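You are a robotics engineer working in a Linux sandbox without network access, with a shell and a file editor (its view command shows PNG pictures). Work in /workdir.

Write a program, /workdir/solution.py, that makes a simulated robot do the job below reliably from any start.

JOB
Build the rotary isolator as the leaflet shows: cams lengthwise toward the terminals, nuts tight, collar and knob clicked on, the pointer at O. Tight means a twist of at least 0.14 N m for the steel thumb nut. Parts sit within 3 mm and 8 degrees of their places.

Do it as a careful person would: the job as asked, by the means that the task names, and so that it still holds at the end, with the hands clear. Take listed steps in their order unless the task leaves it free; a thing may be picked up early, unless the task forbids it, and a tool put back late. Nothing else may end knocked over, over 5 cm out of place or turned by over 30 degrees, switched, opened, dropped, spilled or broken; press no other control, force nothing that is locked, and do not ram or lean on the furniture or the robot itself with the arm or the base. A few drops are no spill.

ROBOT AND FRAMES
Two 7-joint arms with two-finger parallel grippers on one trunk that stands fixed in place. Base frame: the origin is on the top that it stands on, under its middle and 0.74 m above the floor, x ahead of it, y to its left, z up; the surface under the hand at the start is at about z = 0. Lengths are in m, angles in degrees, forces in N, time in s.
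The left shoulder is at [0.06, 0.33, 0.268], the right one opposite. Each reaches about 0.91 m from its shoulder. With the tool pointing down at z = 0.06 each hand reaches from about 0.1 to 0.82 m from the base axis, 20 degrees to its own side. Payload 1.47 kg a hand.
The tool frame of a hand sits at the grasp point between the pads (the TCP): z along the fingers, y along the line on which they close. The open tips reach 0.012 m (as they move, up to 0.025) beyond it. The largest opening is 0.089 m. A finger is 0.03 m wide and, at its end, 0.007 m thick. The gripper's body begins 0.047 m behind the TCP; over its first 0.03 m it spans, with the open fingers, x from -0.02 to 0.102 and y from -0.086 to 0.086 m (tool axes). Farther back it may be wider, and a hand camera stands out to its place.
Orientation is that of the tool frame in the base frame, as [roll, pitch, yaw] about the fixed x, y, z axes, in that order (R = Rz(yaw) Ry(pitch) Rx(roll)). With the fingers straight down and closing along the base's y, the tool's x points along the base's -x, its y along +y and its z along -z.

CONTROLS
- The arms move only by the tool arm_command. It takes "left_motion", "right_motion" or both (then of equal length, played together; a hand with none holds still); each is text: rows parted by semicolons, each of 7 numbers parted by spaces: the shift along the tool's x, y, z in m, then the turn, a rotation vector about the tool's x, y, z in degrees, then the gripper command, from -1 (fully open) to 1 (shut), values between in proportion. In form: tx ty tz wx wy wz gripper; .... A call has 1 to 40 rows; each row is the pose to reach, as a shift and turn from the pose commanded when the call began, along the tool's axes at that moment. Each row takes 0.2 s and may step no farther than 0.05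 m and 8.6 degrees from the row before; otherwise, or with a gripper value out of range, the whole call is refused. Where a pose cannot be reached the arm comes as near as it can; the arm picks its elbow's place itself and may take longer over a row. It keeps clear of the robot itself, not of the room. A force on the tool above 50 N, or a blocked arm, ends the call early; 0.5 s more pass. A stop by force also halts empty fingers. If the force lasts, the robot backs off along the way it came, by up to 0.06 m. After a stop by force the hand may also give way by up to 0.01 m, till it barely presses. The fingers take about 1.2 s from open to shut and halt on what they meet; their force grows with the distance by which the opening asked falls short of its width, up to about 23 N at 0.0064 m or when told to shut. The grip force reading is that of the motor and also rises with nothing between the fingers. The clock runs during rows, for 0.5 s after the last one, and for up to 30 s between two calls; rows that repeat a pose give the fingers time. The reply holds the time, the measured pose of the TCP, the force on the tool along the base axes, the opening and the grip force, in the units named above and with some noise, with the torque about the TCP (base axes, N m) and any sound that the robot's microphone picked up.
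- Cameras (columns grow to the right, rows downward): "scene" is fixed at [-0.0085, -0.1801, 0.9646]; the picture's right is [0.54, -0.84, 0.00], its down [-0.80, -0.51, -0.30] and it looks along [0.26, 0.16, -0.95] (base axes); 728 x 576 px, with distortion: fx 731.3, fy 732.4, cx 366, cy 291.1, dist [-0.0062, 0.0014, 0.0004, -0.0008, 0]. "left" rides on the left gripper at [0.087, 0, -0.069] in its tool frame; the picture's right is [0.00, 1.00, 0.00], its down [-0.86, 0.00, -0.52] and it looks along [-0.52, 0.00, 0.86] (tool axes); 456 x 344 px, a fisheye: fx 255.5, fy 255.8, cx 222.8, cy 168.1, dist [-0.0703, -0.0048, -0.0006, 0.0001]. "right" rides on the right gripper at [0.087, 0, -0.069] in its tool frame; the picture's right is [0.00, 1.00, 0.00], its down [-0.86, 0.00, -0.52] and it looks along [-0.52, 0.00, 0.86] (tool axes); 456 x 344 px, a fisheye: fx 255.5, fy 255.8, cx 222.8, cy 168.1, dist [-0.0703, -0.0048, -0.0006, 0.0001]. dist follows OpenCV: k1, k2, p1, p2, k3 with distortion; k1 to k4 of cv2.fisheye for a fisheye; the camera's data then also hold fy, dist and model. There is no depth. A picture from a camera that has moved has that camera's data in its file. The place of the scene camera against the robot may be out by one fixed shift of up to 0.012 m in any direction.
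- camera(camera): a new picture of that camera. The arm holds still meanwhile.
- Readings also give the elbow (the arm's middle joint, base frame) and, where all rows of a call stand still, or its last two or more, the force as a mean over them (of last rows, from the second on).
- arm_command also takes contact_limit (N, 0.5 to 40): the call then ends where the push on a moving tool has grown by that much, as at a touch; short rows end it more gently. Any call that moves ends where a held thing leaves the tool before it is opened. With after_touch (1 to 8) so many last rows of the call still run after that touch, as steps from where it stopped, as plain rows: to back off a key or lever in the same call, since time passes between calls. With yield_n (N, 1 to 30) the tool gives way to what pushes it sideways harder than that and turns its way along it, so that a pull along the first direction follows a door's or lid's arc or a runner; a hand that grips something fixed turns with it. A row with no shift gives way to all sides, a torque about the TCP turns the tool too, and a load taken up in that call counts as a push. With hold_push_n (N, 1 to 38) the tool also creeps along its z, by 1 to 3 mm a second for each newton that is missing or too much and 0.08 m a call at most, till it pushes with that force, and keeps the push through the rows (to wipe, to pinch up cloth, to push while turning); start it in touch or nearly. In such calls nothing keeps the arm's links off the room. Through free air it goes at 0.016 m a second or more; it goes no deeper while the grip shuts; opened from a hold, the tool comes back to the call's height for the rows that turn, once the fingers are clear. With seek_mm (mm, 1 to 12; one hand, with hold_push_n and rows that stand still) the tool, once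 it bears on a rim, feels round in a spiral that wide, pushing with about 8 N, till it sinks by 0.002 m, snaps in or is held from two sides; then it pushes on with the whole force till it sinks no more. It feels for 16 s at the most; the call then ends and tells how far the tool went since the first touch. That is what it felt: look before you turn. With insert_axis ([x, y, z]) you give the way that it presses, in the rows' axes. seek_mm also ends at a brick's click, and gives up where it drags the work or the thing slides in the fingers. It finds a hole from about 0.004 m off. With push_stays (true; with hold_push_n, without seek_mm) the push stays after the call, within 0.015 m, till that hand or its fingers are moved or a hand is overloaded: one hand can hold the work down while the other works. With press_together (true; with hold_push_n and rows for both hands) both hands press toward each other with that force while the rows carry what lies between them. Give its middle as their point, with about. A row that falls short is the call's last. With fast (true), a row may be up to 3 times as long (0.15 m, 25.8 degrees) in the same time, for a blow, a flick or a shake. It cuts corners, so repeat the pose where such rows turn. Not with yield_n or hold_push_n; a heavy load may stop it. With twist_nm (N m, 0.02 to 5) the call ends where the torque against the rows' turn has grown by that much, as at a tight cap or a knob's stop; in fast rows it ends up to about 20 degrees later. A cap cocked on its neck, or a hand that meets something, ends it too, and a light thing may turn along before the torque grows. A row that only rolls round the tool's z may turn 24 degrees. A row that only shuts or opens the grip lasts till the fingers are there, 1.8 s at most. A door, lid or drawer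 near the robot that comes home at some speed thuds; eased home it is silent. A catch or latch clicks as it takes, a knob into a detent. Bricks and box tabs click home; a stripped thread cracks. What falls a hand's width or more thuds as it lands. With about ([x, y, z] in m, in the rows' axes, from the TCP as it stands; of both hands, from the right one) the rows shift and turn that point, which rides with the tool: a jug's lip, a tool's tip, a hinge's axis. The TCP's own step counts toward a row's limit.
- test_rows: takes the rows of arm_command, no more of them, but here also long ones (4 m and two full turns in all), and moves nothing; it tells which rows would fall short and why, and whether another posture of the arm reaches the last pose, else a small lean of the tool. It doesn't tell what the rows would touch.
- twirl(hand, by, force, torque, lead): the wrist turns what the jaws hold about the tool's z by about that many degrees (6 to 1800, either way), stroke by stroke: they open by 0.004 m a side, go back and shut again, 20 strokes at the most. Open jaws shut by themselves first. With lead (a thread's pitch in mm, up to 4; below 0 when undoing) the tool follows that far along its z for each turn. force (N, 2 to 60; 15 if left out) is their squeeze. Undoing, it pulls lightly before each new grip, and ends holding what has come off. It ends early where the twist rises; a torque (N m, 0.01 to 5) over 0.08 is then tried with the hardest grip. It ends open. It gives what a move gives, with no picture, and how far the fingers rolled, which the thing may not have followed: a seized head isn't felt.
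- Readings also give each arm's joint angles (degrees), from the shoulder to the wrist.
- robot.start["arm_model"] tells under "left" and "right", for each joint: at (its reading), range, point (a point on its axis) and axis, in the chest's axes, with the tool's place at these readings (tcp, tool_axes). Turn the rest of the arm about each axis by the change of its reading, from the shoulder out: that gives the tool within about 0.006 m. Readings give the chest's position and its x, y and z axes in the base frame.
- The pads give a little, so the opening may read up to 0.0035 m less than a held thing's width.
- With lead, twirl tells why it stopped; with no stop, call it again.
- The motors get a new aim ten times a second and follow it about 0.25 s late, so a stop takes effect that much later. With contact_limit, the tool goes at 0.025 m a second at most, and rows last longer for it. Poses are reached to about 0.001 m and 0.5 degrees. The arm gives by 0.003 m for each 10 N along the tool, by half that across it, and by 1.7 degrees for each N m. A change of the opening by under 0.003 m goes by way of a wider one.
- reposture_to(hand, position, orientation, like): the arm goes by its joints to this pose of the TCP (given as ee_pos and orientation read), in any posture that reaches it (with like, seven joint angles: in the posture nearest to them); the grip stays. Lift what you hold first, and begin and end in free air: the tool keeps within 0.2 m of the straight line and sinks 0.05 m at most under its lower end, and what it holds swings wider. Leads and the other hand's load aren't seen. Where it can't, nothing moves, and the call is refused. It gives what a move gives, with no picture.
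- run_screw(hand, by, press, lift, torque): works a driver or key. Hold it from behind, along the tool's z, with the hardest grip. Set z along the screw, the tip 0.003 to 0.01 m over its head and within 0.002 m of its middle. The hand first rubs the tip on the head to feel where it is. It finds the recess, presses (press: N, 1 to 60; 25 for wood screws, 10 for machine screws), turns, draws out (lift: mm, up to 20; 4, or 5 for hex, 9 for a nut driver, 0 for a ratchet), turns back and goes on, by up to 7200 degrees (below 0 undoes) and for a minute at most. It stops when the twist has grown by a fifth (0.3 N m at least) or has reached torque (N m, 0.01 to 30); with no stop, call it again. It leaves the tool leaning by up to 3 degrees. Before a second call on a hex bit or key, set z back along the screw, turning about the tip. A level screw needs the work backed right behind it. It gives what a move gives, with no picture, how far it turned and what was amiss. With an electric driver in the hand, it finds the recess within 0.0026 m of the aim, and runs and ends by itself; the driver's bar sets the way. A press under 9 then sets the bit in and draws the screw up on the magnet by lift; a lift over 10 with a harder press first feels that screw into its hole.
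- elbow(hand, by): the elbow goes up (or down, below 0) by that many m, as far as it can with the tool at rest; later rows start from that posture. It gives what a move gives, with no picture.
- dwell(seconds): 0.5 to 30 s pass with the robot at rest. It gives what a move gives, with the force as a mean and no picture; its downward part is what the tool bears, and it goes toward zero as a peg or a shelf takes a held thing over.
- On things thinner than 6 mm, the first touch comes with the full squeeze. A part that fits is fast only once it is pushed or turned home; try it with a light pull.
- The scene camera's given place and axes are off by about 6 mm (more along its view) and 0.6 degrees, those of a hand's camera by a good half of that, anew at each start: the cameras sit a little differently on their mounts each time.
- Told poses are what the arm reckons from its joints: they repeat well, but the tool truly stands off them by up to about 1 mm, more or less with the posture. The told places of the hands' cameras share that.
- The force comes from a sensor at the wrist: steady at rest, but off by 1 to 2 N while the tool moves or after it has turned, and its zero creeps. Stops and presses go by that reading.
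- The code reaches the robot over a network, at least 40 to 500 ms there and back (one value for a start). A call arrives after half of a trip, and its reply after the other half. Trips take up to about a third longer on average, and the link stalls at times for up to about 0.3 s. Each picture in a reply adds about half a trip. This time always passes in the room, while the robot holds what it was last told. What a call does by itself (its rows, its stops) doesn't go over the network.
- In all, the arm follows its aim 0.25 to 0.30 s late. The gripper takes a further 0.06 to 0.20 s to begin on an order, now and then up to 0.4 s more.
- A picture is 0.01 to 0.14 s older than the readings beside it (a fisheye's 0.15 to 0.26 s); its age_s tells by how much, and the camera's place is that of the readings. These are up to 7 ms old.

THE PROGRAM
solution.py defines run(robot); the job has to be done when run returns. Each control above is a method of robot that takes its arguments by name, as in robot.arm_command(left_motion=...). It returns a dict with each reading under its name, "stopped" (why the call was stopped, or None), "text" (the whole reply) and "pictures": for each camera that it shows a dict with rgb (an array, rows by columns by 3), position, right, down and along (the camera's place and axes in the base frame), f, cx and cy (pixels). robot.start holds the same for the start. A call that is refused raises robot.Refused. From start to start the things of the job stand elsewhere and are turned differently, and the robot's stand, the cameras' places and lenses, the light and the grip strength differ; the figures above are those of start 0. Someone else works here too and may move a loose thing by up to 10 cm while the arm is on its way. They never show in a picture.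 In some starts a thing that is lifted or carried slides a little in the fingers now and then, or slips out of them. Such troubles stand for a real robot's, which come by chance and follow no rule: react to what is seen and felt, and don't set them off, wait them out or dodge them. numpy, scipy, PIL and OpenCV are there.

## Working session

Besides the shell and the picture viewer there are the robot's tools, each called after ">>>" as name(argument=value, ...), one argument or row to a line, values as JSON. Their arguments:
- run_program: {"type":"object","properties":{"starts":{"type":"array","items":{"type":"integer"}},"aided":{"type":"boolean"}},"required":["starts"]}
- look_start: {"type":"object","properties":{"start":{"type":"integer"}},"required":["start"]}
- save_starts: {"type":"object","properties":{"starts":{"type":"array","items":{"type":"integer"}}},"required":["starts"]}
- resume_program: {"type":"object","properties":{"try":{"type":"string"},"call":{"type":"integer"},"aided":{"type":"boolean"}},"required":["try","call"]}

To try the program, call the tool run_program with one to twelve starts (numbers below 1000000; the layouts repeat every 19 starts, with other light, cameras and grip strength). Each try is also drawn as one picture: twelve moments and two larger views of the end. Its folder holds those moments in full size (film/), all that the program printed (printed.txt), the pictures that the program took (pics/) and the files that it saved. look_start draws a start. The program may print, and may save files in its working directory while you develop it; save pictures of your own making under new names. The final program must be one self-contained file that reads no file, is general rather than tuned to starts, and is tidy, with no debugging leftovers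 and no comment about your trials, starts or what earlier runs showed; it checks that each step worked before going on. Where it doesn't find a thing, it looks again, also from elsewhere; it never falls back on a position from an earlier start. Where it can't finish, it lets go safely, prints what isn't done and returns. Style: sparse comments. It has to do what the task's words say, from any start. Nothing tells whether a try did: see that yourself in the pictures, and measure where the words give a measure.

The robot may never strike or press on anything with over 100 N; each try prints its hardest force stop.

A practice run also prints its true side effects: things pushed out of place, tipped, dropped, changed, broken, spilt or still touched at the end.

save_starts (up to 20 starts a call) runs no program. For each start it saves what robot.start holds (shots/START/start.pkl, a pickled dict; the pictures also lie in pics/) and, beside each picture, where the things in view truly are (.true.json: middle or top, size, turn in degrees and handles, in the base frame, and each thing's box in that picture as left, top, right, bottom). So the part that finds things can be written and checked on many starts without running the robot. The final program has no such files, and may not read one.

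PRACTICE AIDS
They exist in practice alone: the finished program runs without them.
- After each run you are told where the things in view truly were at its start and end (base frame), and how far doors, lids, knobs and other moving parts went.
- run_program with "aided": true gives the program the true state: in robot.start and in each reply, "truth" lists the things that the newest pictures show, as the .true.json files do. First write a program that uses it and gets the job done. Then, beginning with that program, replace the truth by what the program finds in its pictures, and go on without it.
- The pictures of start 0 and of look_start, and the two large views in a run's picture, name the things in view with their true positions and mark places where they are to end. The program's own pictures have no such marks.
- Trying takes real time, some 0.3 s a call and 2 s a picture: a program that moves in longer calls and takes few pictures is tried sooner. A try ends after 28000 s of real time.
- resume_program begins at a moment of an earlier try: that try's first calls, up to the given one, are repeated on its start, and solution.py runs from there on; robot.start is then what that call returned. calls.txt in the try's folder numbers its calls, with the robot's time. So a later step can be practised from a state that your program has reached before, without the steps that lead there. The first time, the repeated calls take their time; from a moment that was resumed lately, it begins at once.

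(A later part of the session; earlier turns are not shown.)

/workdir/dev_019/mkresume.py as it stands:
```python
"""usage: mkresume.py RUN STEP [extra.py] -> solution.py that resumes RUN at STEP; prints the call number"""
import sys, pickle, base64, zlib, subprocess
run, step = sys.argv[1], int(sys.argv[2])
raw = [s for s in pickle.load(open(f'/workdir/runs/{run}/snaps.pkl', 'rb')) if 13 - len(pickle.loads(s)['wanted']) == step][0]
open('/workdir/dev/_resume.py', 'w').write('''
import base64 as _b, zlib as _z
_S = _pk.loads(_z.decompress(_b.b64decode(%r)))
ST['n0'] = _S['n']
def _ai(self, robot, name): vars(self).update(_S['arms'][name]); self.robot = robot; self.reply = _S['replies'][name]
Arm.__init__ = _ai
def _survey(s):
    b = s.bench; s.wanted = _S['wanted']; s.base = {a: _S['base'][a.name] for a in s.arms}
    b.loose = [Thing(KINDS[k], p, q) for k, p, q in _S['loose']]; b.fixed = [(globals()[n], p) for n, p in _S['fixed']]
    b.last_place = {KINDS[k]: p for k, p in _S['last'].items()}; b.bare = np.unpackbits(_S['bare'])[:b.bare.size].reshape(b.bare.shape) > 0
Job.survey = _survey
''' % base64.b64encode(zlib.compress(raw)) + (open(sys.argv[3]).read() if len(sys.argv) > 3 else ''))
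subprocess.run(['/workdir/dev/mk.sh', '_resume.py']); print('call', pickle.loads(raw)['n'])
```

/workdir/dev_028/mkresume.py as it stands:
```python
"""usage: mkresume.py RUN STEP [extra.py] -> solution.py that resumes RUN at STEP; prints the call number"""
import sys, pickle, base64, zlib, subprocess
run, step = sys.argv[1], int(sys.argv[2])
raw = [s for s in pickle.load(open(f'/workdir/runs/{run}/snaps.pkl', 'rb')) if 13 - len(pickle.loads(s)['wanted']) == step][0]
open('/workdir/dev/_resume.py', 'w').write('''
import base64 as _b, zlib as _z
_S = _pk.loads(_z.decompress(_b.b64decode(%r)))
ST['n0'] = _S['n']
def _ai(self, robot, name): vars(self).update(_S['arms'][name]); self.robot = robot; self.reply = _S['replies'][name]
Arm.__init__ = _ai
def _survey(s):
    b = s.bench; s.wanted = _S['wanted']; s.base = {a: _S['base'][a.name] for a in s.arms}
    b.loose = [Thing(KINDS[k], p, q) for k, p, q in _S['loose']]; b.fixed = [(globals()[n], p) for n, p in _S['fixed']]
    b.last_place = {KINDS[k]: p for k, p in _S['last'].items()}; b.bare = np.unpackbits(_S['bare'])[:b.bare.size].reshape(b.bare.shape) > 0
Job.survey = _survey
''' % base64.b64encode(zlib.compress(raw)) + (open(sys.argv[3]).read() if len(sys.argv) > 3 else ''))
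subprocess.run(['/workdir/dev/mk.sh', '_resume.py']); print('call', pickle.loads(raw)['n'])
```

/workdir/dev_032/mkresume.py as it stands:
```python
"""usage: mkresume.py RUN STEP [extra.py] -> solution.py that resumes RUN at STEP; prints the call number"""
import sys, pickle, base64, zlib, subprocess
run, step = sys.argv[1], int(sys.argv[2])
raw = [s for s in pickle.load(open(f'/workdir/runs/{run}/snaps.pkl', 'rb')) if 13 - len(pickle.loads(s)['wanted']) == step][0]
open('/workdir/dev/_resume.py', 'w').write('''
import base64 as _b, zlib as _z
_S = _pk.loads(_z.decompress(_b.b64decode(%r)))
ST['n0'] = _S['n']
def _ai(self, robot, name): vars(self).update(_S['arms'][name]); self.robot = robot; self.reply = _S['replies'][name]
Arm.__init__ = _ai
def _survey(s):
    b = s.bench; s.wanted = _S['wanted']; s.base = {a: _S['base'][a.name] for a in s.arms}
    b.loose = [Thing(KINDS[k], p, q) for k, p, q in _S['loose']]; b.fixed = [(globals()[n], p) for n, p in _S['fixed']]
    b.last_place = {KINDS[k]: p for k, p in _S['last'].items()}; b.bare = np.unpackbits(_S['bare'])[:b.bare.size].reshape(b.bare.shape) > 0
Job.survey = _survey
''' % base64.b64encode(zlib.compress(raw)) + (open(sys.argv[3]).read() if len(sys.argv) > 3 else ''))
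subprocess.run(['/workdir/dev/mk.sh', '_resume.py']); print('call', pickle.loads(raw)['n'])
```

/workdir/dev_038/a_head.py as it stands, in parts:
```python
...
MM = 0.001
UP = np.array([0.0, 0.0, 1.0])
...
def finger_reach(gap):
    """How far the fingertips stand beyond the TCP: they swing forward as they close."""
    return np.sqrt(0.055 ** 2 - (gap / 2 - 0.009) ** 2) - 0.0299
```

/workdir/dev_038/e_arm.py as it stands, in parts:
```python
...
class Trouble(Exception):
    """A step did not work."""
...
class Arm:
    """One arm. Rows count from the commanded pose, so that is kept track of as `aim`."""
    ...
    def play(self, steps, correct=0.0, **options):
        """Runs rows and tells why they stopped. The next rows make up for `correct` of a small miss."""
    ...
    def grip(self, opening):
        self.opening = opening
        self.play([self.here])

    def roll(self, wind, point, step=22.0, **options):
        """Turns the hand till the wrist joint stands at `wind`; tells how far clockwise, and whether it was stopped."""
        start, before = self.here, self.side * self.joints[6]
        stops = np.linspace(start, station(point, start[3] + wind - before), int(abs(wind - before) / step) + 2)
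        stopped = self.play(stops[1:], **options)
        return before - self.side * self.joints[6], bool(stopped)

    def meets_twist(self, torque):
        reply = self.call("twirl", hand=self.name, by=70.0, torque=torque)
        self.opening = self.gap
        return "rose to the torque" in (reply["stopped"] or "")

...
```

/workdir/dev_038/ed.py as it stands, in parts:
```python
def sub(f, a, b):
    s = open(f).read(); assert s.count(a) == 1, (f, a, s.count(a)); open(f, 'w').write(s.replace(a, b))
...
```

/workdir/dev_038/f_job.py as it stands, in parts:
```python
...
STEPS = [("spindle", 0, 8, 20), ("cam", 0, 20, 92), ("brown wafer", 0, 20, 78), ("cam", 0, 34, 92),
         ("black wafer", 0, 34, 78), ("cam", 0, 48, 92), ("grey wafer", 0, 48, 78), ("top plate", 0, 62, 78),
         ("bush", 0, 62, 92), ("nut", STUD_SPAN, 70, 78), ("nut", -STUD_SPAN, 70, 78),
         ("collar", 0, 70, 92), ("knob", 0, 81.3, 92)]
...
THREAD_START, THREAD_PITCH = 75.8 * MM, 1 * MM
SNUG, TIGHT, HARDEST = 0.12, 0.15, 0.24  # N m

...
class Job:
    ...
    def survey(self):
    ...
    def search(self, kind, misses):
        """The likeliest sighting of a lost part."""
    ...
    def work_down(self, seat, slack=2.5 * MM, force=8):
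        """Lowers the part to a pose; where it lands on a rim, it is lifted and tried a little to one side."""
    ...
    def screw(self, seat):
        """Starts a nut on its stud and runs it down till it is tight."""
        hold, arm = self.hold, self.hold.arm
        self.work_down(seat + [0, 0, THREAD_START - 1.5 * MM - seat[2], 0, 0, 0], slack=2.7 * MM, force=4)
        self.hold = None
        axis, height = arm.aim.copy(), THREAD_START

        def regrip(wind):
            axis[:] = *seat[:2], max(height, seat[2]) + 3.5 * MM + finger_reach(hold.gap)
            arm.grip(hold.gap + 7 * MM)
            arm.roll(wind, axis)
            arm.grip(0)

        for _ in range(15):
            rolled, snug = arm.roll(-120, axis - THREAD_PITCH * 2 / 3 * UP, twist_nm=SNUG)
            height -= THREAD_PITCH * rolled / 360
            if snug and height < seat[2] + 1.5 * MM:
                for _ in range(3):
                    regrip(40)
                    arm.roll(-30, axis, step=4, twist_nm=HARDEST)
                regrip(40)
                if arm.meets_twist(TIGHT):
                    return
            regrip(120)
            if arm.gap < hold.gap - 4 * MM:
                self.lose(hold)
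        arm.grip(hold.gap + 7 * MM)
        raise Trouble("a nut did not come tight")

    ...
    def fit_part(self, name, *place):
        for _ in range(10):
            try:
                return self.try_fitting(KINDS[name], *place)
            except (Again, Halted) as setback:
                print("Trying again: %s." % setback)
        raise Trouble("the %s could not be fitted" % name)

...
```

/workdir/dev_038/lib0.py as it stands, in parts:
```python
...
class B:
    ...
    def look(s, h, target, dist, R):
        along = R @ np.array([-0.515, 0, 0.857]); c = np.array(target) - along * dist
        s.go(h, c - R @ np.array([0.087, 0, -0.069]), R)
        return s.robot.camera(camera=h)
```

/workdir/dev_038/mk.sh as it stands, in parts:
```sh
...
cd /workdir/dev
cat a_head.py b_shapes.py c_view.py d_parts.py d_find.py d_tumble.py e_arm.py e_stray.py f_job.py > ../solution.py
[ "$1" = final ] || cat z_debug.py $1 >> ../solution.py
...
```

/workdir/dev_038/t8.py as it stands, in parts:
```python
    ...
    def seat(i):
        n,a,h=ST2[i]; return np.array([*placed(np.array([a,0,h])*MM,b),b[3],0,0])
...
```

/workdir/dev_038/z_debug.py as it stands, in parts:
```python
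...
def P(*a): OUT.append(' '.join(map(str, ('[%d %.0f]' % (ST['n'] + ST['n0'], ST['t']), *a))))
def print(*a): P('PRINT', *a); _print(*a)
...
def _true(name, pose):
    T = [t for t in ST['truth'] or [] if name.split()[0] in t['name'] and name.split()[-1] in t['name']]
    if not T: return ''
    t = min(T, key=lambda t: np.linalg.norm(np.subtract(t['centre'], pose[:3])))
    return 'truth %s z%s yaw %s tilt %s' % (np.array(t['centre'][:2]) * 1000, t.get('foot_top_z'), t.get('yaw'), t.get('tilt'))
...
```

```bash
cd /workdir/dev; cat > h10.py <<'E'
def _show(arm, tag):
    r = arm.reply; h = arm.name
    P('  ', tag, 'at', arm.at * 1000, 'F', r[h + '_ft_force'], 'T', r[h + '_torque'], 'gap', arm.gap, 'gf', r[h + '_finger_force'], 'J7', arm.joints[6], 'ori', r[h + '_orientation'])
def _screw(self, seat):
    hold, arm = self.hold, self.hold.arm
    _show(arm, 'before')
    self.work_down(seat + [0, 0, THREAD_START - 1.5 * MM - seat[2], 0, 0, 0], slack=2.7 * MM, force=4)
    _show(arm, 'down')
    self.hold = None
    axis, height = arm.aim.copy(), THREAD_START
    def regrip(wind, to=0):
        axis[:] = *seat[:2], max(height, seat[2]) + 3.5 * MM + finger_reach(hold.gap)
        arm.grip(hold.gap + 7 * MM); _show(arm, 'open')
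        arm.roll(wind, axis); _show(arm, 'back')
        arm.grip(to); _show(arm, 'shut')
    def truth(): arm.look(); P('   ', _true('nut', seat))
    rolled, snug = arm.roll(-120, axis - THREAD_PITCH * 2 / 3 * UP, twist_nm=SNUG); _show(arm, 'first'); truth()
    regrip(120); truth()
    for w in (100, 80, 40, 0, 20, 40, 0, -40):
        arm.roll(w, axis, twist_nm=0.35); _show(arm, 'to %d' % w); truth()
    arm.play([arm.here] * 5); _show(arm, 'rest')
    height -= 0.6 * MM
    regrip(120, hold.gap - 2.5 * MM); truth()
    for w in (80, 0, -120):
        arm.roll(w, axis, twist_nm=0.35); _show(arm, 'light to %d' % w); truth()
    height -= 0.66 * MM
    for _ in range(9):
        regrip(120)
        rolled, snug = arm.roll(-120, axis - THREAD_PITCH * 2 / 3 * UP, twist_nm=0.25); _show(arm, 'stroke'); truth()
        height -= THREAD_PITCH * rolled / 360
        if snug: break
    raise Trouble('test over')
Job.screw = _screw
Job.clear_hands = lambda s: None
E
python3 mkresume.py 039_start76 9 h10.py
```

```text
1979 ../solution.py
call 252
```

>>> resume_program(
  try="039_start76",
  call=252,
  aided=true,
)

```text
start 76: the program ran to its end; ended at 544 s after 55 calls; force stops 0; side effects: switch nut1 is still touched; picture: runs/040_start76/film.png
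truly, at the start (base frame, m): square spindle middle [0.415, -0.095, 0.046], turned -90.0 degrees; brown contact wafer middle [0.369, 0.249, 0.007], turned -178.0 degrees; white cam middle [0.191, -0.058, 0.007], turned -138.0 degrees; black contact wafer middle [0.297, 0.155, 0.007], turned 25.0 degrees; white cam middle [0.29, -0.19, 0.007], turned 110.0 degrees; grey contact wafer middle [0.421, 0.067, 0.007], turned -77.0 degrees; white cam middle [0.293, -0.262, 0.007], turned 85.0 degrees; top plate middle [0.089, 0.215, 0.004], turned 91.0 degrees; brass bush middle [0.202, 0.083, 0.008], turned -123.0 degrees; steel thumb nut middle [0.301, -0.089, 0.007], turned -51.0 degrees; steel thumb nut middle [0.242, -0.085, 0.007], turned 40.0 degrees; orange collar middle [0.389, -0.184, 0.011], turned -107.0 degrees; red pointer knob middle [0.365, -0.298, 0.016], turned -79.0 degrees; red lead middle [0.342, -0.38, 0.003]; red plug middle [0.223, -0.356, 0.006], turned -90.0 degrees; red plug middle [0.223, -0.404, 0.006], turned -90.0 degrees
truly, at the end (base frame, m): square spindle middle [0.325, 0.02, 0.05], turned -90.0 degrees; brown contact wafer middle [0.325, 0.02, 0.027], turned 90.0 degrees; black contact wafer middle [0.325, 0.02, 0.041], turned -90.0 degrees; grey contact wafer middle [0.325, 0.02, 0.055], turned -90.0 degrees; top plate middle [0.325, 0.02, 0.066], turned 90.0 degrees; brass bush middle [0.325, 0.02, 0.071], turned -138.0 degrees; steel thumb nut middle [0.301, -0.089, 0.007], turned -51.0 degrees; steel thumb nut middle [0.325, -0.018, 0.081], turned -178.0 degrees; orange collar middle [0.389, -0.184, 0.011], turned -107.0 degrees; red pointer knob middle [0.365, -0.298, 0.016], turned -79.0 degrees; leaflet middle [0.58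, -0.022, 0.133], turned -92.0 degrees; red plug middle [0.223, -0.356, 0.006], turned -90.0 degrees; red lead middle [0.342, -0.38, 0.003]; red plug middle [0.223, -0.404, 0.006], turned -90.0 degrees
truly, parts that move: detent hub turns from 0 (shut) to 90 (open) degrees: 0 at the start, 0 to 0 on the way, 0 at the end
Stopped: test over. Not done: nut, nut, collar, knob.
```

```bash
cd /workdir; cut -c1-250 runs/040_start76/out.txt
```

```text
[252 0] ======== step 9 nut
[255 476] plan nut right (0, 0, 0, 22) lean 0 [241.5 -84.7  30.1] [90.  0.] room 13 
[264 491] fit memorise d [ 0.  -0.3  0.2] [0.  0.4 0.2] score 0.81 expected [242.  -85.3   0. ] [0.3 0.  0. ]truth [242. -85.] z[0.0, 0.014] yaw 40.0 tilt 0
[264 491] take nut [242.  -85.3  -0. ] [0.3 0.  0. ] gap 0.0221 offset [-0.3 -0.  30.4] truth [242. -85.] z[0.0, 0.014] yaw 40.0 tilt 0
[267 495] fit watch d [ 0.2  0.  -0. ] [ 0.   0.9 -0.6] score 0.60 expected [326.  -18.2 115. ] [ 0.1  0.3 -0. ]truth [325. -18.] z[0.115, 0.129] yaw 40.0 tilt 0
[267 495] watch True slide 0.0 z 115.0 truth [325. -18.] z[0.115, 0.129] yaw 40.0 tilt 0
[268 497]    before at [325.2 -17.9 112.9] F [0.1, -0.1, -0.5] T [0.02, 0.01, -0.01] gap 0.0221 gf 28.0 J7 -42.5 ori [179.9, 0.2, 90.1]
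[269 499] arm_c {'contact_limit': 4.0} at [325.4 -17.9 106.4] part z 76.0 F [0.1, 0.3, 0.3] gap 0.0221 J7 -40.8 Tz -0.01 | stopped in row 5 (right hand): TOUCH; line | 
[269 499]    down at [325.4 -17.9 106.4] F [0.1, 0.3, 0.3] T [-0.06, 0.02, -0.01] gap 0.0221 gf 27.8 J7 -40.8 ori [179.8, 0.2, 90.1]
[270 502] arm_c {'twist_nm': 0.12} at [325.4 -18.  106.1]  F [-0.6, -0.2, 0.3] gap 0.0221 J7 37.5 Tz 0.09 | stopped in row 5 (right hand): the torque grew by the amount asked; the commanded pose is now the measured one | 
[270 502]    first at [325.4 -18.  106.1] F [-0.6, -0.2, 0.3] T [0.07, -0.05, 0.09] gap 0.0221 gf 28.4 J7 37.5 ori [-180.0, 0.0, 11.4]
[271 502]     truth [325. -18.] z[0.076, 0.09] yaw -38.0 tilt 0
[272 503]    open at [325.4 -18.  106.1] F [-0.4, -0.3, -0.1] T [0.08, -0.05, 0.1] gap 0.0288 gf 0.0 J7 37.5 ori [-180.0, 0.0, 11.4]
[273 506]    back at [325.5 -18.1 104.6] F [0.1, -0.1, -0.1] T [-0.02, 0.01, -0.21] gap 0.0288 gf 0.0 J7 -120.0 ori [179.9, -0.1, 169.3]
[274 508]    shut at [325.5 -18.2 104.7] F [0.1, -0.4, -0.1] T [-0.01, 0.0, -0.21] gap 0.0221 gf 28.7 J7 -119.9 ori [179.9, -0.1, 169.1]
[275 508]     truth [325. -18.] z[0.076, 0.09] yaw -38.0 tilt 0
[276 509] arm_c {'twist_nm': 0.35} at [325.5 -18.2 104.6]  F [0.0, 0.1, 0.3] gap 0.0221 J7 -100.0 Tz 0.07 | - | 
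[276 509]    to 100 at [325.5 -18.2 104.6] F [0.0, 0.1, 0.3] T [-0.01, -0.03, 0.07] gap 0.0221 gf 28.2 J7 -100.0 ori [179.9, -0.1, 149.2]
[277 509]     truth [325. -18.] z[0.076, 0.09] yaw -58.0 tilt 0
[278 510] arm_c {'twist_nm': 0.35} at [325.5 -18.1 104.5]  F [0.5, 0.2, 0.0] gap 0.0221 J7 -79.8 Tz 0.05 | - | 
[278 510]    to 80 at [325.5 -18.1 104.5] F [0.5, 0.2, 0.0] T [-0.01, 0.05, 0.05] gap 0.0221 gf 27.8 J7 -79.8 ori [-179.9, 0.0, 129.3]
[279 510]     truth [325. -18.] z[0.076, 0.09] yaw -78.0 tilt 0
[280 512] arm_c {'twist_nm': 0.35} at [325.6 -18.1 104.4]  F [0.2, 0.1, -0.2] gap 0.0221 J7 -39.9 Tz 0.09 | - | 
[280 512]    to 40 at [325.6 -18.1 104.4] F [0.2, 0.1, -0.2] T [0.02, 0.03, 0.09] gap 0.0221 gf 27.5 J7 -39.9 ori [-179.7, 0.0, 89.3]
[281 512]     truth [325. -18.] z[0.075, 0.089] yaw -118.0 tilt 0
[282 514] arm_c {'twist_nm': 0.35} at [325.5 -18.1 104.3]  F [-0.2, 0.0, 1.0] gap 0.0216 J7 0.1 Tz 0.07 | - | 
[282 514]    to 0 at [325.5 -18.1 104.3] F [-0.2, 0.0, 1.0] T [-0.04, -0.02, 0.07] gap 0.0216 gf 27.4 J7 0.1 ori [180.0, -0.1, 49.5]
[283 514]     truth [325. -18.] z[0.075, 0.089] yaw -156.0 tilt 0
[284 515] arm_c {'twist_nm': 0.35} at [325.6 -18.2 104.3]  F [0.1, 0.3, 0.2] gap 0.0216 J7 -20.6 Tz -0.03 | - | 
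[284 515]    to 20 at [325.6 -18.2 104.3] F [0.1, 0.3, 0.2] T [-0.06, -0.01, -0.03] gap 0.0216 gf 28.0 J7 -20.6 ori [-179.9, -0.1, 69.9]
[285 515]     truth [325. -18.] z[0.075, 0.089] yaw -136.0 tilt 0
[286 517] arm_c {'twist_nm': 0.35} at [325.6 -18.2 104.4]  F [0.0, 0.0, 0.5] gap 0.0216 J7 -39.6 Tz -0.03 | - | 
[286 517]    to 40 at [325.6 -18.2 104.4] F [0.0, 0.0, 0.5] T [0.02, 0.01, -0.03] gap 0.0216 gf 28.0 J7 -39.6 ori [180.0, -0.1, 88.9]
[287 517]     truth [325. -18.] z[0.075, 0.089] yaw -117.0 tilt 0
[288 519] arm_c {'twist_nm': 0.35} at [325.6 -18.2 104.3]  F [0.0, -0.1, 0.1] gap 0.0216 J7 0.0 Tz 0.07 | - | 
[288 519]    to 0 at [325.6 -18.2 104.3] F [0.0, -0.1, 0.1] T [0.03, 0.0, 0.07] gap 0.0216 gf 27.8 J7 0.0 ori [180.0, -0.1, 49.4]
[289 519]     truth [325. -18.] z[0.075, 0.089] yaw -156.0 tilt 0
[290 520] arm_c {'twist_nm': 0.35} at [325.6 -18.2 104.1]  F [0.0, 0.0, 0.0] gap 0.0216 J7 40.3 Tz 0.05 | - | 
[290 520]    to -40 at [325.6 -18.2 104.1] F [0.0, 0.0, 0.0] T [0.0, -0.06, 0.05] gap 0.0216 gf 27.9 J7 40.3 ori [-180.0, -0.1, 9.2]
[291 520]     truth [325. -18.] z[0.075, 0.089] yaw 164.0 tilt 0
[292 523]    rest at [325.6 -18.2 104.1] F [0.0, 0.2, 0.0] T [-0.01, -0.04, 0.01] gap 0.0216 gf 28.8 J7 40.2 ori [180.0, -0.1, 9.3]
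[293 524]    open at [325.5 -18.3 104.8] F [-0.1, 0.0, -0.2] T [0.01, -0.02, 0.03] gap 0.0288 gf 0.3 J7 40.1 ori [180.0, -0.1, 9.3]
[294 527]    back at [325.5 -18.3 104.3] F [0.1, 0.0, -0.3] T [-0.05, 0.0, -0.28] gap 0.0288 gf 0.0 J7 -120.8 ori [179.9, -0.2, 169.9]
[295 528]    shut at [325.5 -18.2 104.2] F [0.1, 0.0, -0.5] T [-0.03, -0.01, -0.28] gap 0.0221 gf 5.1 J7 -120.5 ori [179.9, -0.2, 169.7]
[296 528]     truth [325. -18.] z[0.075, 0.089] yaw 164.0 tilt 0
[297 530] arm_c {'twist_nm': 0.35} at [325.5 -18.2 104.1]  F [0.3, 0.9, 0.2] gap 0.0221 J7 -79.8 Tz 0.11 | - | 
[297 530]    light to 80 at [325.5 -18.2 104.1] F [0.3, 0.9, 0.2] T [-0.04, 0.04, 0.11] gap 0.0221 gf 4.7 J7 -79.8 ori [179.9, -0.2, 129.0]
[298 530]     truth [325. -18.] z[0.075, 0.089] yaw 124.0 tilt 0
[299 532] arm_c {'twist_nm': 0.35} at [325.6 -18.  103.7]  F [0.2, 0.0, -0.1] gap 0.0221 J7 0.3 Tz 0.14 | - | 
[299 532]    light to 0 at [325.6 -18.  103.7] F [0.2, 0.0, -0.1] T [0.05, -0.02, 0.14] gap 0.0221 gf 5.1 J7 0.3 ori [180.0, -0.1, 49.2]
[300 532]     truth [325. -18.] z[0.075, 0.089] yaw 44.0 tilt 0
[301 534] arm_c {'twist_nm': 0.35} at [325.6 -18.1 103.4]  F [-0.3, -0.7, 0.0] gap 0.0216 J7 120.2 Tz -0.06 | - | 
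[301 534]    light to -120 at [325.6 -18.1 103.4] F [-0.3, -0.7, 0.0] T [0.08, -0.05, -0.06] gap 0.0216 gf 5.0 J7 120.2 ori [-180.0, -0.1, -70.5]
[302 534]     truth [325. -18.] z[0.075, 0.089] yaw -73.0 tilt 0
[303 536]    open at [325.5 -18.1 103.3] F [-0.3, -0.5, -0.1] T [0.06, -0.05, -0.04] gap 0.0291 gf 0.0 J7 120.2 ori [-180.0, -0.1, -70.5]
[304 539]    back at [325.4 -18.1 102.8] F [-0.2, -0.4, 0.3] T [-0.01, -0.02, -0.28] gap 0.0291 gf 0.0 J7 -120.4 ori [179.9, -0.1, 169.8]
[305 541]    shut at [325.4 -18.2 102.8] F [-0.5, -0.6, 0.4] T [0.02, -0.06, -0.29] gap 0.0221 gf 28.1 J7 -120.2 ori [179.9, -0.1, 169.6]
[306 544] arm_c {'twist_nm': 0.25} at [325.3 -18.1 102.5]  F [0.1, 0.1, -0.3] gap 0.0216 J7 -15.2 Tz 0.24 | stopped in row 6 (right hand): the torque grew by the amount asked; the commanded pose is now the measured one | 
[306 544]    stroke at [325.3 -18.1 102.5] F [0.1, 0.1, -0.3] T [0.05, 0.03, 0.24] gap 0.0216 gf 28.4 J7 -15.2 ori [179.9, -0.1, 64.9]
[307 544]     truth [325. -18.] z[0.074, 0.088] yaw -178.0 tilt 0
[307 544] PRINT Stopped: test over. Not done: nut, nut, collar, knob.
[307 544] end; real 175 s, 19 pictures
```

```bash
cd /workdir; python3 - <<'E'
import glob,re
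for f in sorted(glob.glob('runs/0[23]*/out.txt')):
    seq=[];cur=None
    for l in open(f):
        if '======== step' in l:
            if cur: seq.append(cur)
            cur=[] if 'nut' in l else None; tot=0; first=None
        elif cur is not None and "'contact_limit': 4.0" in l:
            first=float(re.search(r'J7 (\S+)',l).group(1)); tot=0
        elif cur is not None and "twist_nm" in l:
            tz=float(re.search(r'Tz (\S+)',l).group(1)); j=float(re.search(r'J7 (\S+)',l).group(1))
            side=1 if 'left hand' in l else -1
            if '0.12}' in l:
                if 'grew' in l: r=120-side*j
                else: r=240
                if first is not None:
                    r=abs(j-first); first=None
                tot+=r
                if 'grew' in l: cur.append('S@%.1f'%(5.8-tot/360))
            else:
                r=40-side*j if 'grew' in l else 70
                tot+=r
                cur.append('%s%.0f(%.2f)'%('s' if 'grew' in l else 'FULL',r,tz))
        elif cur is not None and 'twirl' in l:
            cur.append('twirl:'+('T' if 'TORQUE' in l else 'no')+re.search(r'rolled: (\S+)',l).group(1))
    if cur: seq.append(cur)
    for c in seq: print(f.split('/')[1],' '.join(c))
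E
```

```text
027_start12 S@-0.2 FULL70(0.01) FULL70(0.10) FULL70(0.08) twirl:T1.0
027_start12 S@-0.3 FULL70(0.12) FULL70(0.12) FULL70(0.10) twirl:T17.0
027_start16 S@-0.4 s64(-0.09) s44(-0.10) s45(-0.08) twirl:T1.0
027_start16 S@-0.6 s33(-0.11) s35(-0.13) FULL70(0.20) twirl:T0.0
027_start18 S@-0.8 s40(-0.08) s6(-0.08) s48(-0.07) twirl:T1.0
027_start18 S@-0.7 s34(-0.04) s34(-0.08) s34(-0.08) twirl:T2.0
027_start3 S@-0.3 s26(-0.12) s27(-0.11) s28(-0.11) twirl:T1.0
027_start3 S@-0.7 s36(-0.11) s38(-0.12) s38(-0.12) twirl:T1.0
030_start25 S@-0.7 s26(-0.09) s26(-0.10) s28(-0.10) twirl:T1.0
030_start25 S@-0.9 s37(-0.10) s40(-0.12) s22(-0.05) twirl:T1.0
030_start26 S@-0.7 s24(-0.04) FULL70(0.18) FULL70(0.15) twirl:T1.0
030_start26 S@-0.7 FULL70(0.14) s26(-0.06) FULL70(0.10) twirl:T2.0
030_start27 S@-0.9 s16(-0.05) s18(-0.07) FULL70(0.15) twirl:T1.0
030_start27 S@-0.3 s29(-0.12) s30(0.03) s31(-0.09) twirl:T1.0
030_start28 S@-1.0 FULL70(0.13) FULL70(0.11) FULL70(0.11) twirl:T1.0
030_start28 S@-0.4 FULL70(0.18) FULL70(0.14) FULL70(0.14) twirl:T0.0
030_start29 S@-0.7 FULL70(0.15) FULL70(0.19) s47(-0.06) twirl:T1.0
030_start29 S@-0.8 FULL70(0.18) FULL70(0.16) FULL70(0.14) twirl:T1.0
030_start31 S@-0.2 s18(-0.10) FULL70(0.18) s19(-0.11) twirl:T1.0
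030_start31 S@-0.3 s21(-0.07) s21(-0.11) s24(-0.08) twirl:T1.0
030_start32 S@-1.0 FULL70(0.21) FULL70(0.15) FULL70(0.16) twirl:T1.0
030_start32 S@-1.1 FULL70(0.10) FULL70(0.17) s19(-0.10) twirl:T17.0
030_start33 S@-1.0 FULL70(0.03) FULL70(0.06) FULL70(0.04) twirl:T1.0
030_start33 S@-0.3 FULL70(0.08) s52(-0.01) FULL70(0.01) twirl:T1.0
030_start34 S@-0.7 FULL70(0.15) FULL70(0.11) FULL70(0.10) twirl:T17.0
030_start34 S@-0.8 FULL70(0.17) FULL70(0.11) FULL70(0.07) twirl:T1.0
030_start35 S@-0.4 FULL70(0.12) FULL70(0.11) FULL70(0.11) twirl:T37.0
030_start35 S@-0.6 FULL70(0.11) FULL70(0.10) FULL70(0.12) twirl:no70.0 S@-1.2 FULL70(0.07) FULL70(0.13) FULL70(0.13) twirl:T1.0
030_start36 S@-0.2 s34(-0.10) FULL70(0.13) s16(-0.09) twirl:T1.0
030_start36 S@-0.4 s36(-0.10) s40(-0.08) s40(-0.09) twirl:T1.0
032_start47 S@-1.2 s15(-0.11) s13(-0.11) s14(-0.11) twirl:T1.0
032_start47 S@-0.9 FULL70(0.08) s9(-0.09) FULL70(0.02) twirl:T1.0
032_start48 S@-0.4 FULL70(0.05) FULL70(0.08) FULL70(0.08) twirl:T1.0
032_start48 S@-0.3 FULL70(0.00) FULL70(0.06) FULL70(0.07) twirl:T2.0
032_start49 S@-0.8 FULL70(0.05) FULL70(0.00) FULL70(0.04) twirl:T1.0
032_start49 S@-0.7 FULL70(0.09) FULL70(0.06) FULL70(0.10) twirl:T1.0
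032_start50 S@-0.2 FULL70(0.09) s15(-0.04) s15(-0.03) twirl:T1.0
032_start50 S@-0.9 FULL70(0.14) s6(-0.07) s7(-0.04) twirl:T1.0
035_start55 S@-0.4 s17(-0.07) FULL70(0.12) s20(-0.08) twirl:T2.0
035_start55 S@-0.6 FULL70(0.09) s12(-0.05) s10(-0.03) twirl:T2.0
035_start56 S@-0.6 FULL70(0.07) s34(-0.06) s35(-0.11) twirl:T2.0
035_start56 S@-0.7 s39(-0.05) FULL70(0.18) s41(-0.04) twirl:T1.0
035_start57 S@-0.9 FULL70(0.04) FULL70(0.05) FULL70(0.05) twirl:T1.0
035_start57 S@-1.1 FULL70(0.17) FULL70(0.15) FULL70(0.00) twirl:T1.0
035_start58 S@-0.2 FULL70(0.11) FULL70(0.12) FULL70(0.10) twirl:T41.0
035_start58 S@-0.7 s35(-0.05) FULL70(0.13) FULL70(0.11) twirl:T16.0
036_start59 S@-0.8 FULL70(0.13) FULL70(0.09) FULL70(0.12) twirl:no70.0 S@-1.5 FULL70(0.01) FULL70(-0.01) FULL70(0.04) twirl:T10.0
036_start59 S@-0.8 FULL70(0.12) FULL70(0.10) FULL70(0.13) twirl:no70.0 S@-1.4 FULL70(0.06) FULL70(0.08) FULL70(0.11) twirl:no70.0 S@-2.0 FULL70(0.06) FULL70(0.07) FULL70(0.05) twirl:no70.0 S@-2.6 FULL70(0.12) FULL70(0.12) FULL70(0.09) twirl:T48.0
036_start60 S@-0.3 FULL70(0.15) s33(-0.10) s32(-0.12) twirl:T1.0
036_start60 S@-0.7 s35(-0.15) s38(-0.12) s40(-0.12) twirl:T1.0
036_start62 S@-0.4 s19(-0.08) s20(-0.13) FULL70(0.24) twirl:T1.0
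036_start62 S@-0.6 s56(-0.10) s12(-0.12) s12(-0.11) twirl:T1.0
036_start63 S@-0.5 s32(-0.04) FULL70(0.12) s38(-0.07) twirl:T15.0
036_start63 S@-0.6 FULL70(0.06) FULL70(0.09) FULL70(0.11) twirl:T2.0
036_start64 S@-0.7 s16(-0.05) s13(-0.09) s18(-0.07) twirl:T1.0
036_start64 S@-0.7 s27(-0.14) s9(-0.13) s10(-0.13) twirl:T1.0
036_start65 S@-0.4 FULL70(0.11) FULL70(0.18) FULL70(0.21) twirl:T1.0
036_start65 S@-0.2 s37(-0.09) FULL70(0.13) s39(-0.08) twirl:T35.0
036_start66 S@-0.8 s38(-0.08) s42(-0.06) FULL70(0.23) twirl:T2.0
036_start66 S@-0.8 s43(-0.10) s45(-0.08) s7(-0.09) twirl:T1.0
036_start67 S@-0.8 s35(-0.08) s12(-0.01) s10(-0.04) twirl:T1.0
036_start67 S@-0.9 s21(-0.12) s4(-0.12) s27(0.03) twirl:T0.0
036_start68 S@-0.8 s10(-0.08) s10(-0.06) s10(-0.11) twirl:T1.0
036_start68 S@-0.7 s60(-0.11) s20(-0.08) s20(-0.09) twirl:T1.0
036_start69 S@2.9 S@1.9 S@-0.2 s10(-0.08) s12(-0.08) s16(-0.04) twirl:T1.0
036_start69 S@4.8 S@1.7 S@0.6 FULL70(0.02) FULL70(0.03) FULL70(0.03) twirl:no70.0 S@-0.1 s20(-0.08) s23(0.03) s22(-0.07) twirl:T1.0
036_start70 S@-1.0 FULL70(0.17) FULL70(0.11) FULL70(0.18) twirl:T10.0
036_start70 S@-0.8 FULL70(0.07) FULL70(0.07) FULL70(0.04) twirl:T1.0
039_start76 S@5.6 S@5.5 S@5.4 S@5.2 S@5.1 S@4.9 S@4.8 S@4.7 S@4.6 S@4.5 S@4.4 S@4.2 S@4.0 S@3.9 S@3.8
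```

```bash
cd /workdir/dev; python3 - <<'E'
from ed import sub
sub('f_job.py', '''        for _ in range(15):
            rolled, snug = arm.roll(-120, axis - THREAD_PITCH * 2 / 3 * UP, twist_nm=SNUG)
            height -= THREAD_PITCH * rolled / 360
            if snug and height < seat[2] + 1.5 * MM:
''', '''        for _ in range(40):
            # A quick roll upsets the wrist's sensor, so a small twist only counts near the seat.
            near = height < seat[2] + 1 * MM
            rolled, snug = arm.roll(-120, axis - THREAD_PITCH * 2 / 3 * UP, twist_nm=SNUG if near else JAMMED)
            height -= THREAD_PITCH * rolled / 360
            if snug and near:
''')
sub('f_job.py', '''                if arm.meets_twist(TIGHT):
                    return
''', '''                if arm.meets_twist(TIGHT):
                    return
            if height < seat[2] - 5 * MM:
                break
''')
sub('f_job.py', 'SNUG, TIGHT, HARDEST = 0.12, 0.15, 0.24  # N m', 'SNUG, TIGHT, HARDEST, JAMMED = 0.12, 0.15, 0.24, 0.36  # N m')
E
cat ed.py; cat > h11.py <<'E'
_roll = Arm.roll
CN = dict(n=0)
def roll(self, wind, point, step=22.0, **o):
    if o.get('twist_nm') == JAMMED:
        CN['n'] += 1
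        if CN['n'] in (3, 4):
            self.grip(self.gap + 7 * MM); _roll(self, 40, point); self.grip(0)
            _roll(self, -30, point, step=4, twist_nm=HARDEST)
            self.grip(self.gap + 7 * MM); _roll(self, 40, point); self.grip(0)
            P('LOOSE TWIRL', self.meets_twist(TIGHT))
            self.grip(0.029); _roll(self, 120, point); self.grip(0)
    r = _roll(self, wind, point, step, **o)
    if 'twist_nm' in o: self.look(); P('   ', _true('nut', np.r_[point[:2], 0.08]))
    return r
Arm.roll = roll
def _build(job):
    job.survey()
    job.fit_part(*STEPS[9]); job.wanted.pop(0)
Job.build = _build
E
python3 mkresume.py 039_start76 9 h11.py
```

```text
def sub(f, a, b):
    s = open(f).read(); assert s.count(a) == 1, (f, a, s.count(a)); open(f, 'w').write(s.replace(a, b))
def between(f, a, b, new):
    s = open(f).read(); assert s.count(a) == 1, (f, a, s.count(a)); i = s.index(a); j = s.index(b, i); open(f, 'w').write(s[:i] + new + s[j:])
1968 ../solution.py
call 252
```

>>> resume_program(
  try="039_start76",
  call=252,
  aided=true,
)

```text
start 76: the program ran to its end; ended at 776 s after 140 calls; force stops 0; side effects: none; picture: runs/041_start76/film.png
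truly, at the start (base frame, m): square spindle middle [0.415, -0.095, 0.046], turned -90.0 degrees; brown contact wafer middle [0.369, 0.249, 0.007], turned -178.0 degrees; white cam middle [0.191, -0.058, 0.007], turned -138.0 degrees; black contact wafer middle [0.297, 0.155, 0.007], turned 25.0 degrees; white cam middle [0.29, -0.19, 0.007], turned 110.0 degrees; grey contact wafer middle [0.421, 0.067, 0.007], turned -77.0 degrees; white cam middle [0.293, -0.262, 0.007], turned 85.0 degrees; top plate middle [0.089, 0.215, 0.004], turned 91.0 degrees; brass bush middle [0.202, 0.083, 0.008], turned -123.0 degrees; steel thumb nut middle [0.301, -0.089, 0.007], turned -51.0 degrees; steel thumb nut middle [0.242, -0.085, 0.007], turned 40.0 degrees; orange collar middle [0.389, -0.184, 0.011], turned -107.0 degrees; red pointer knob middle [0.365, -0.298, 0.016], turned -79.0 degrees; red lead middle [0.342, -0.38, 0.003]; red plug middle [0.223, -0.356, 0.006], turned -90.0 degrees; red plug middle [0.223, -0.404, 0.006], turned -90.0 degrees
truly, at the end (base frame, m): square spindle middle [0.325, 0.02, 0.05], turned -90.0 degrees; brown contact wafer middle [0.325, 0.02, 0.027], turned 90.0 degrees; black contact wafer middle [0.325, 0.02, 0.041], turned -90.0 degrees; grey contact wafer middle [0.325, 0.02, 0.055], turned -90.0 degrees; top plate middle [0.325, 0.02, 0.066], turned 90.0 degrees; brass bush middle [0.326, 0.02, 0.07], turned -138.0 degrees; steel thumb nut middle [0.325, -0.018, 0.077], turned 6.0 degrees; steel thumb nut middle [0.25, -0.086, 0.007], turned 55.0 degrees; orange collar middle [0.389, -0.184, 0.011], turned -107.0 degrees; red pointer knob middle [0.365, -0.298, 0.016], turned -79.0 degrees; red plug middle [0.223, -0.404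, 0.006], turned -90.0 degrees; yellow plug middle [0.223, -0.454, 0.006], turned -90.0 degrees; red plug middle [0.223, -0.356, 0.006], turned -90.0 degrees; red lead middle [0.342, -0.38, 0.003]; yellow plug middle [0.223, -0.502, 0.006], turned -90.0 degrees; yellow lead middle [0.342, -0.478, 0.003]
Trying again: the nut slipped out of the fingers.
The isolator is built.
```

```bash
cd /workdir; cut -c1-230 runs/041_start76/out.txt
```

```text
[252 0] ======== step 9 nut
[255 476] plan nut right (0, 0, 0, 22) lean 0 [241.5 -84.7  30.1] [90.  0.] room 13 
[264 491] fit memorise d [-0.  -0.3  0.3] [0.  0.3 0.4] score 0.81 expected [241.7 -85.3   0. ] [0.3 0.  0. ]truth [241. -85.] z[0.0, 0.014] yaw 40.0 tilt 0
[264 491] take nut [241.7 -85.3   0. ] [0.3 0.  0. ] gap 0.0221 offset [-0.1  0.  30.3] truth [241. -85.] z[0.0, 0.014] yaw 40.0 tilt 0
[265 494] arm_c {} at [241.9 -85.1 145. ] part z 114.7 F [0.1, -0.4, -0.3] gap 0.0 J7 -61.0 Tz -0.01 | stopped in row 5 (right hand): the held thing left the tool; the commanded pose is now the measured one | 
[265 494] HALTED ('the right hand was stopped on its way',)
[269 499] PRINT Trying again: the nut slipped out of the fingers.
[272 502] AFTER DROP truth [250. -86.] z[0.0, 0.014] yaw 55.0 tilt 0
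[289 550] INSPECT nut [249.8 -85.7  10. ] spread 22 -> [249.9 -86.1   8. ] tilt 4 match 0.77 score 0.77 mat 1 views 3 z [60, 91, 91] truth d [ 0.1  0.1 -1. ] tilt 0
[289 550] AT REST [250.6 -86.3   0. ] [0. 0. 0.]
[290 550] plan nut right (0, 0, 0, 22) lean 0 [301.6 -88.8  30.1] [15.  0.] room 9 
[299 570] fit memorise d [-0.4  0.   1. ] [0.  0.1 1.4] score 0.83 expected [301.6 -88.9   0. ] [-0.1  0.   0. ]truth [301. -89.] z[0.0, 0.014] yaw -51.0 tilt 0
[299 570] take nut [301.6 -88.9   0. ] [-0.1  0.   0. ] gap 0.0216 offset [-0.3 -0.1 29.6] truth [301. -89.] z[0.0, 0.014] yaw -51.0 tilt 0
[302 576] fit watch d [ 0.2  0.  -0.4] [ 0.   0.6 -2.3] score 0.65 expected [325.7 -18.3 115.8] [75.   0.4  1.5]truth [325. -18.] z[0.115, 0.129] yaw 24.0 tilt 0
[302 576] watch True slide 0.0 z 115.0 truth [325. -18.] z[0.115, 0.129] yaw 24.0 tilt 0
[304 580] arm_c {'contact_limit': 4.0} at [325.5 -17.8 105.6] part z 76.0 F [-0.5, -0.7, 0.8] gap 0.0216 J7 -40.9 Tz -0.01 | stopped in row 5 (right hand): TOUCH; line | 
[305 582] arm_c {'twist_nm': 0.36} at [325.5 -18.1 105.1]  F [0.4, 0.3, -0.3] gap 0.0216 J7 119.7 Tz 0.04 | - | 
[306 582]     truth [325. -18.] z[0.075, 0.089] yaw -137.0 tilt 0
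[310 593] arm_c {'twist_nm': 0.36} at [325.4 -17.9 103.6]  F [-2.0, 1.5, 0.8] gap 0.0221 J7 120.1 Tz 0.26 | - | 
[311 593]     truth [325. -18.] z[0.075, 0.089] yaw -16.0 tilt 0
[318 608] arm_c {'twist_nm': 0.24} at [325.3 -18.2 102.4]  F [-0.1, 0.5, 0.3] gap 0.0221 J7 30.0 Tz 0.1 | - | 
[322 620] twirl {'by': 70.0, 'torque': 0.15} at [325.3 -18.2 101.9]  F [-0.1, 0.2, 0.4] gap 0.0328 J7 30.1 Tz 0.09 | - | fingers rolled: 70.0 / strokes: 2
[322 620] LOOSE TWIRL False
[326 630] arm_c {'twist_nm': 0.36} at [325.6 -18.6 103. ]  F [-0.3, 0.0, 0.3] gap 0.0221 J7 120.6 Tz 0.26 | - | 
[327 630]     truth [325. -18.] z[0.074, 0.088] yaw -38.0 tilt 0
[334 646] arm_c {'twist_nm': 0.24} at [325.2 -18.  102.5]  F [-0.3, 0.2, 0.4] gap 0.0221 J7 29.8 Tz 0.12 | - | 
[338 658] twirl {'by': 70.0, 'torque': 0.15} at [324.9 -18.4 102.9]  F [0.0, 0.1, 0.0] gap 0.0325 J7 30.2 Tz 0.09 | - | fingers rolled: 70.0 / strokes: 2
[338 658] LOOSE TWIRL False
[342 669] arm_c {'twist_nm': 0.36} at [325.6 -18.2 101.1]  F [1.1, 1.4, -3.0] gap 0.0221 J7 119.6 Tz 0.22 | - | 
[343 669]     truth [325. -18.] z[0.073, 0.087] yaw -58.0 tilt 0
[347 680] arm_c {'twist_nm': 0.36} at [325.6 -18.3 100.9]  F [-0.3, -0.4, 0.0] gap 0.0216 J7 119.7 Tz 0.22 | - | 
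[348 680]     truth [325. -18.] z[0.072, 0.086] yaw 62.0 tilt 0
[352 692] arm_c {'twist_nm': 0.36} at [325.4 -18.  100.5]  F [-0.7, 0.0, 0.5] gap 0.0216 J7 119.9 Tz 0.27 | - | 
[353 692]     truth [325. -18.] z[0.071, 0.085] yaw -178.0 tilt 0
[357 703] arm_c {'twist_nm': 0.36} at [325.7 -18.5 100.1]  F [0.3, -0.6, -0.2] gap 0.0221 J7 119.9 Tz 0.26 | - | 
[358 703]     truth [325. -18.] z[0.071, 0.085] yaw -58.0 tilt 0
[362 714] arm_c {'twist_nm': 0.36} at [325.4 -18.1  98.9]  F [0.0, 0.4, 0.0] gap 0.0216 J7 120.3 Tz 0.27 | - | 
[363 714]     truth [325. -18.] z[0.07, 0.084] yaw 62.0 tilt 0
[367 722] arm_c {'twist_nm': 0.12} at [325.2 -17.9  99.3]  F [-0.5, 0.3, 0.1] gap 0.0216 J7 -89.5 Tz 0.05 | stopped in row 3 (right hand): the torque grew by the amount asked; the commanded pose is now the measured one | 
[368 722]     truth [325. -18.] z[0.07, 0.084] yaw 30.0 tilt 0
[372 731] arm_c {'twist_nm': 0.24} at [325.4 -18.   98.9]  F [-0.7, -0.3, 1.1] gap 0.0216 J7 -7.6 Tz -0.03 | stopped in row 10 (right hand): the torque grew by the amount asked; the commanded pose is now the measured one | 
[373 731]     truth [325. -18.] z[0.07, 0.084] yaw 10.0 tilt 0
[377 740] arm_c {'twist_nm': 0.24} at [325.8 -17.9  98.9]  F [0.0, -0.3, 0.5] gap 0.0216 J7 -2.0 Tz 0.01 | stopped in row 11 (right hand): the torque grew by the amount asked; the commanded pose is now the measured one | 
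[378 740]     truth [325. -18.] z[0.07, 0.084] yaw 8.0 tilt 0
[382 750] arm_c {'twist_nm': 0.24} at [325.5 -18.4  98.7]  F [0.2, 0.3, -0.3] gap 0.0216 J7 0.3 Tz 0.0 | stopped in row 11 (right hand): the torque grew by the amount asked; the commanded pose is now the measured one | 
[383 750]     truth [325. -18.] z[0.07, 0.084] yaw 6.0 tilt 0
[387 767] twirl {'by': 70.0, 'torque': 0.15} at [325.4 -17.9  99.2]  F [0.3, -0.2, -0.1] gap 0.0328 J7 -38.3 Tz 0.0 | TORQUE | fingers rolled: 1.0 / strokes: 2
[390 770] fit is_seated d [ 0.1 -0.2 -0.3] [0. 0. 0.] score 0.93 expected [325.3 -18.1  70. ] [435.   0.   0.]truth [325. -18.] z[0.07, 0.084] yaw 6.0 tilt 0
[390 770] PRINT The isolator is built.
[392 776] end; real 721 s, 24 pictures
```

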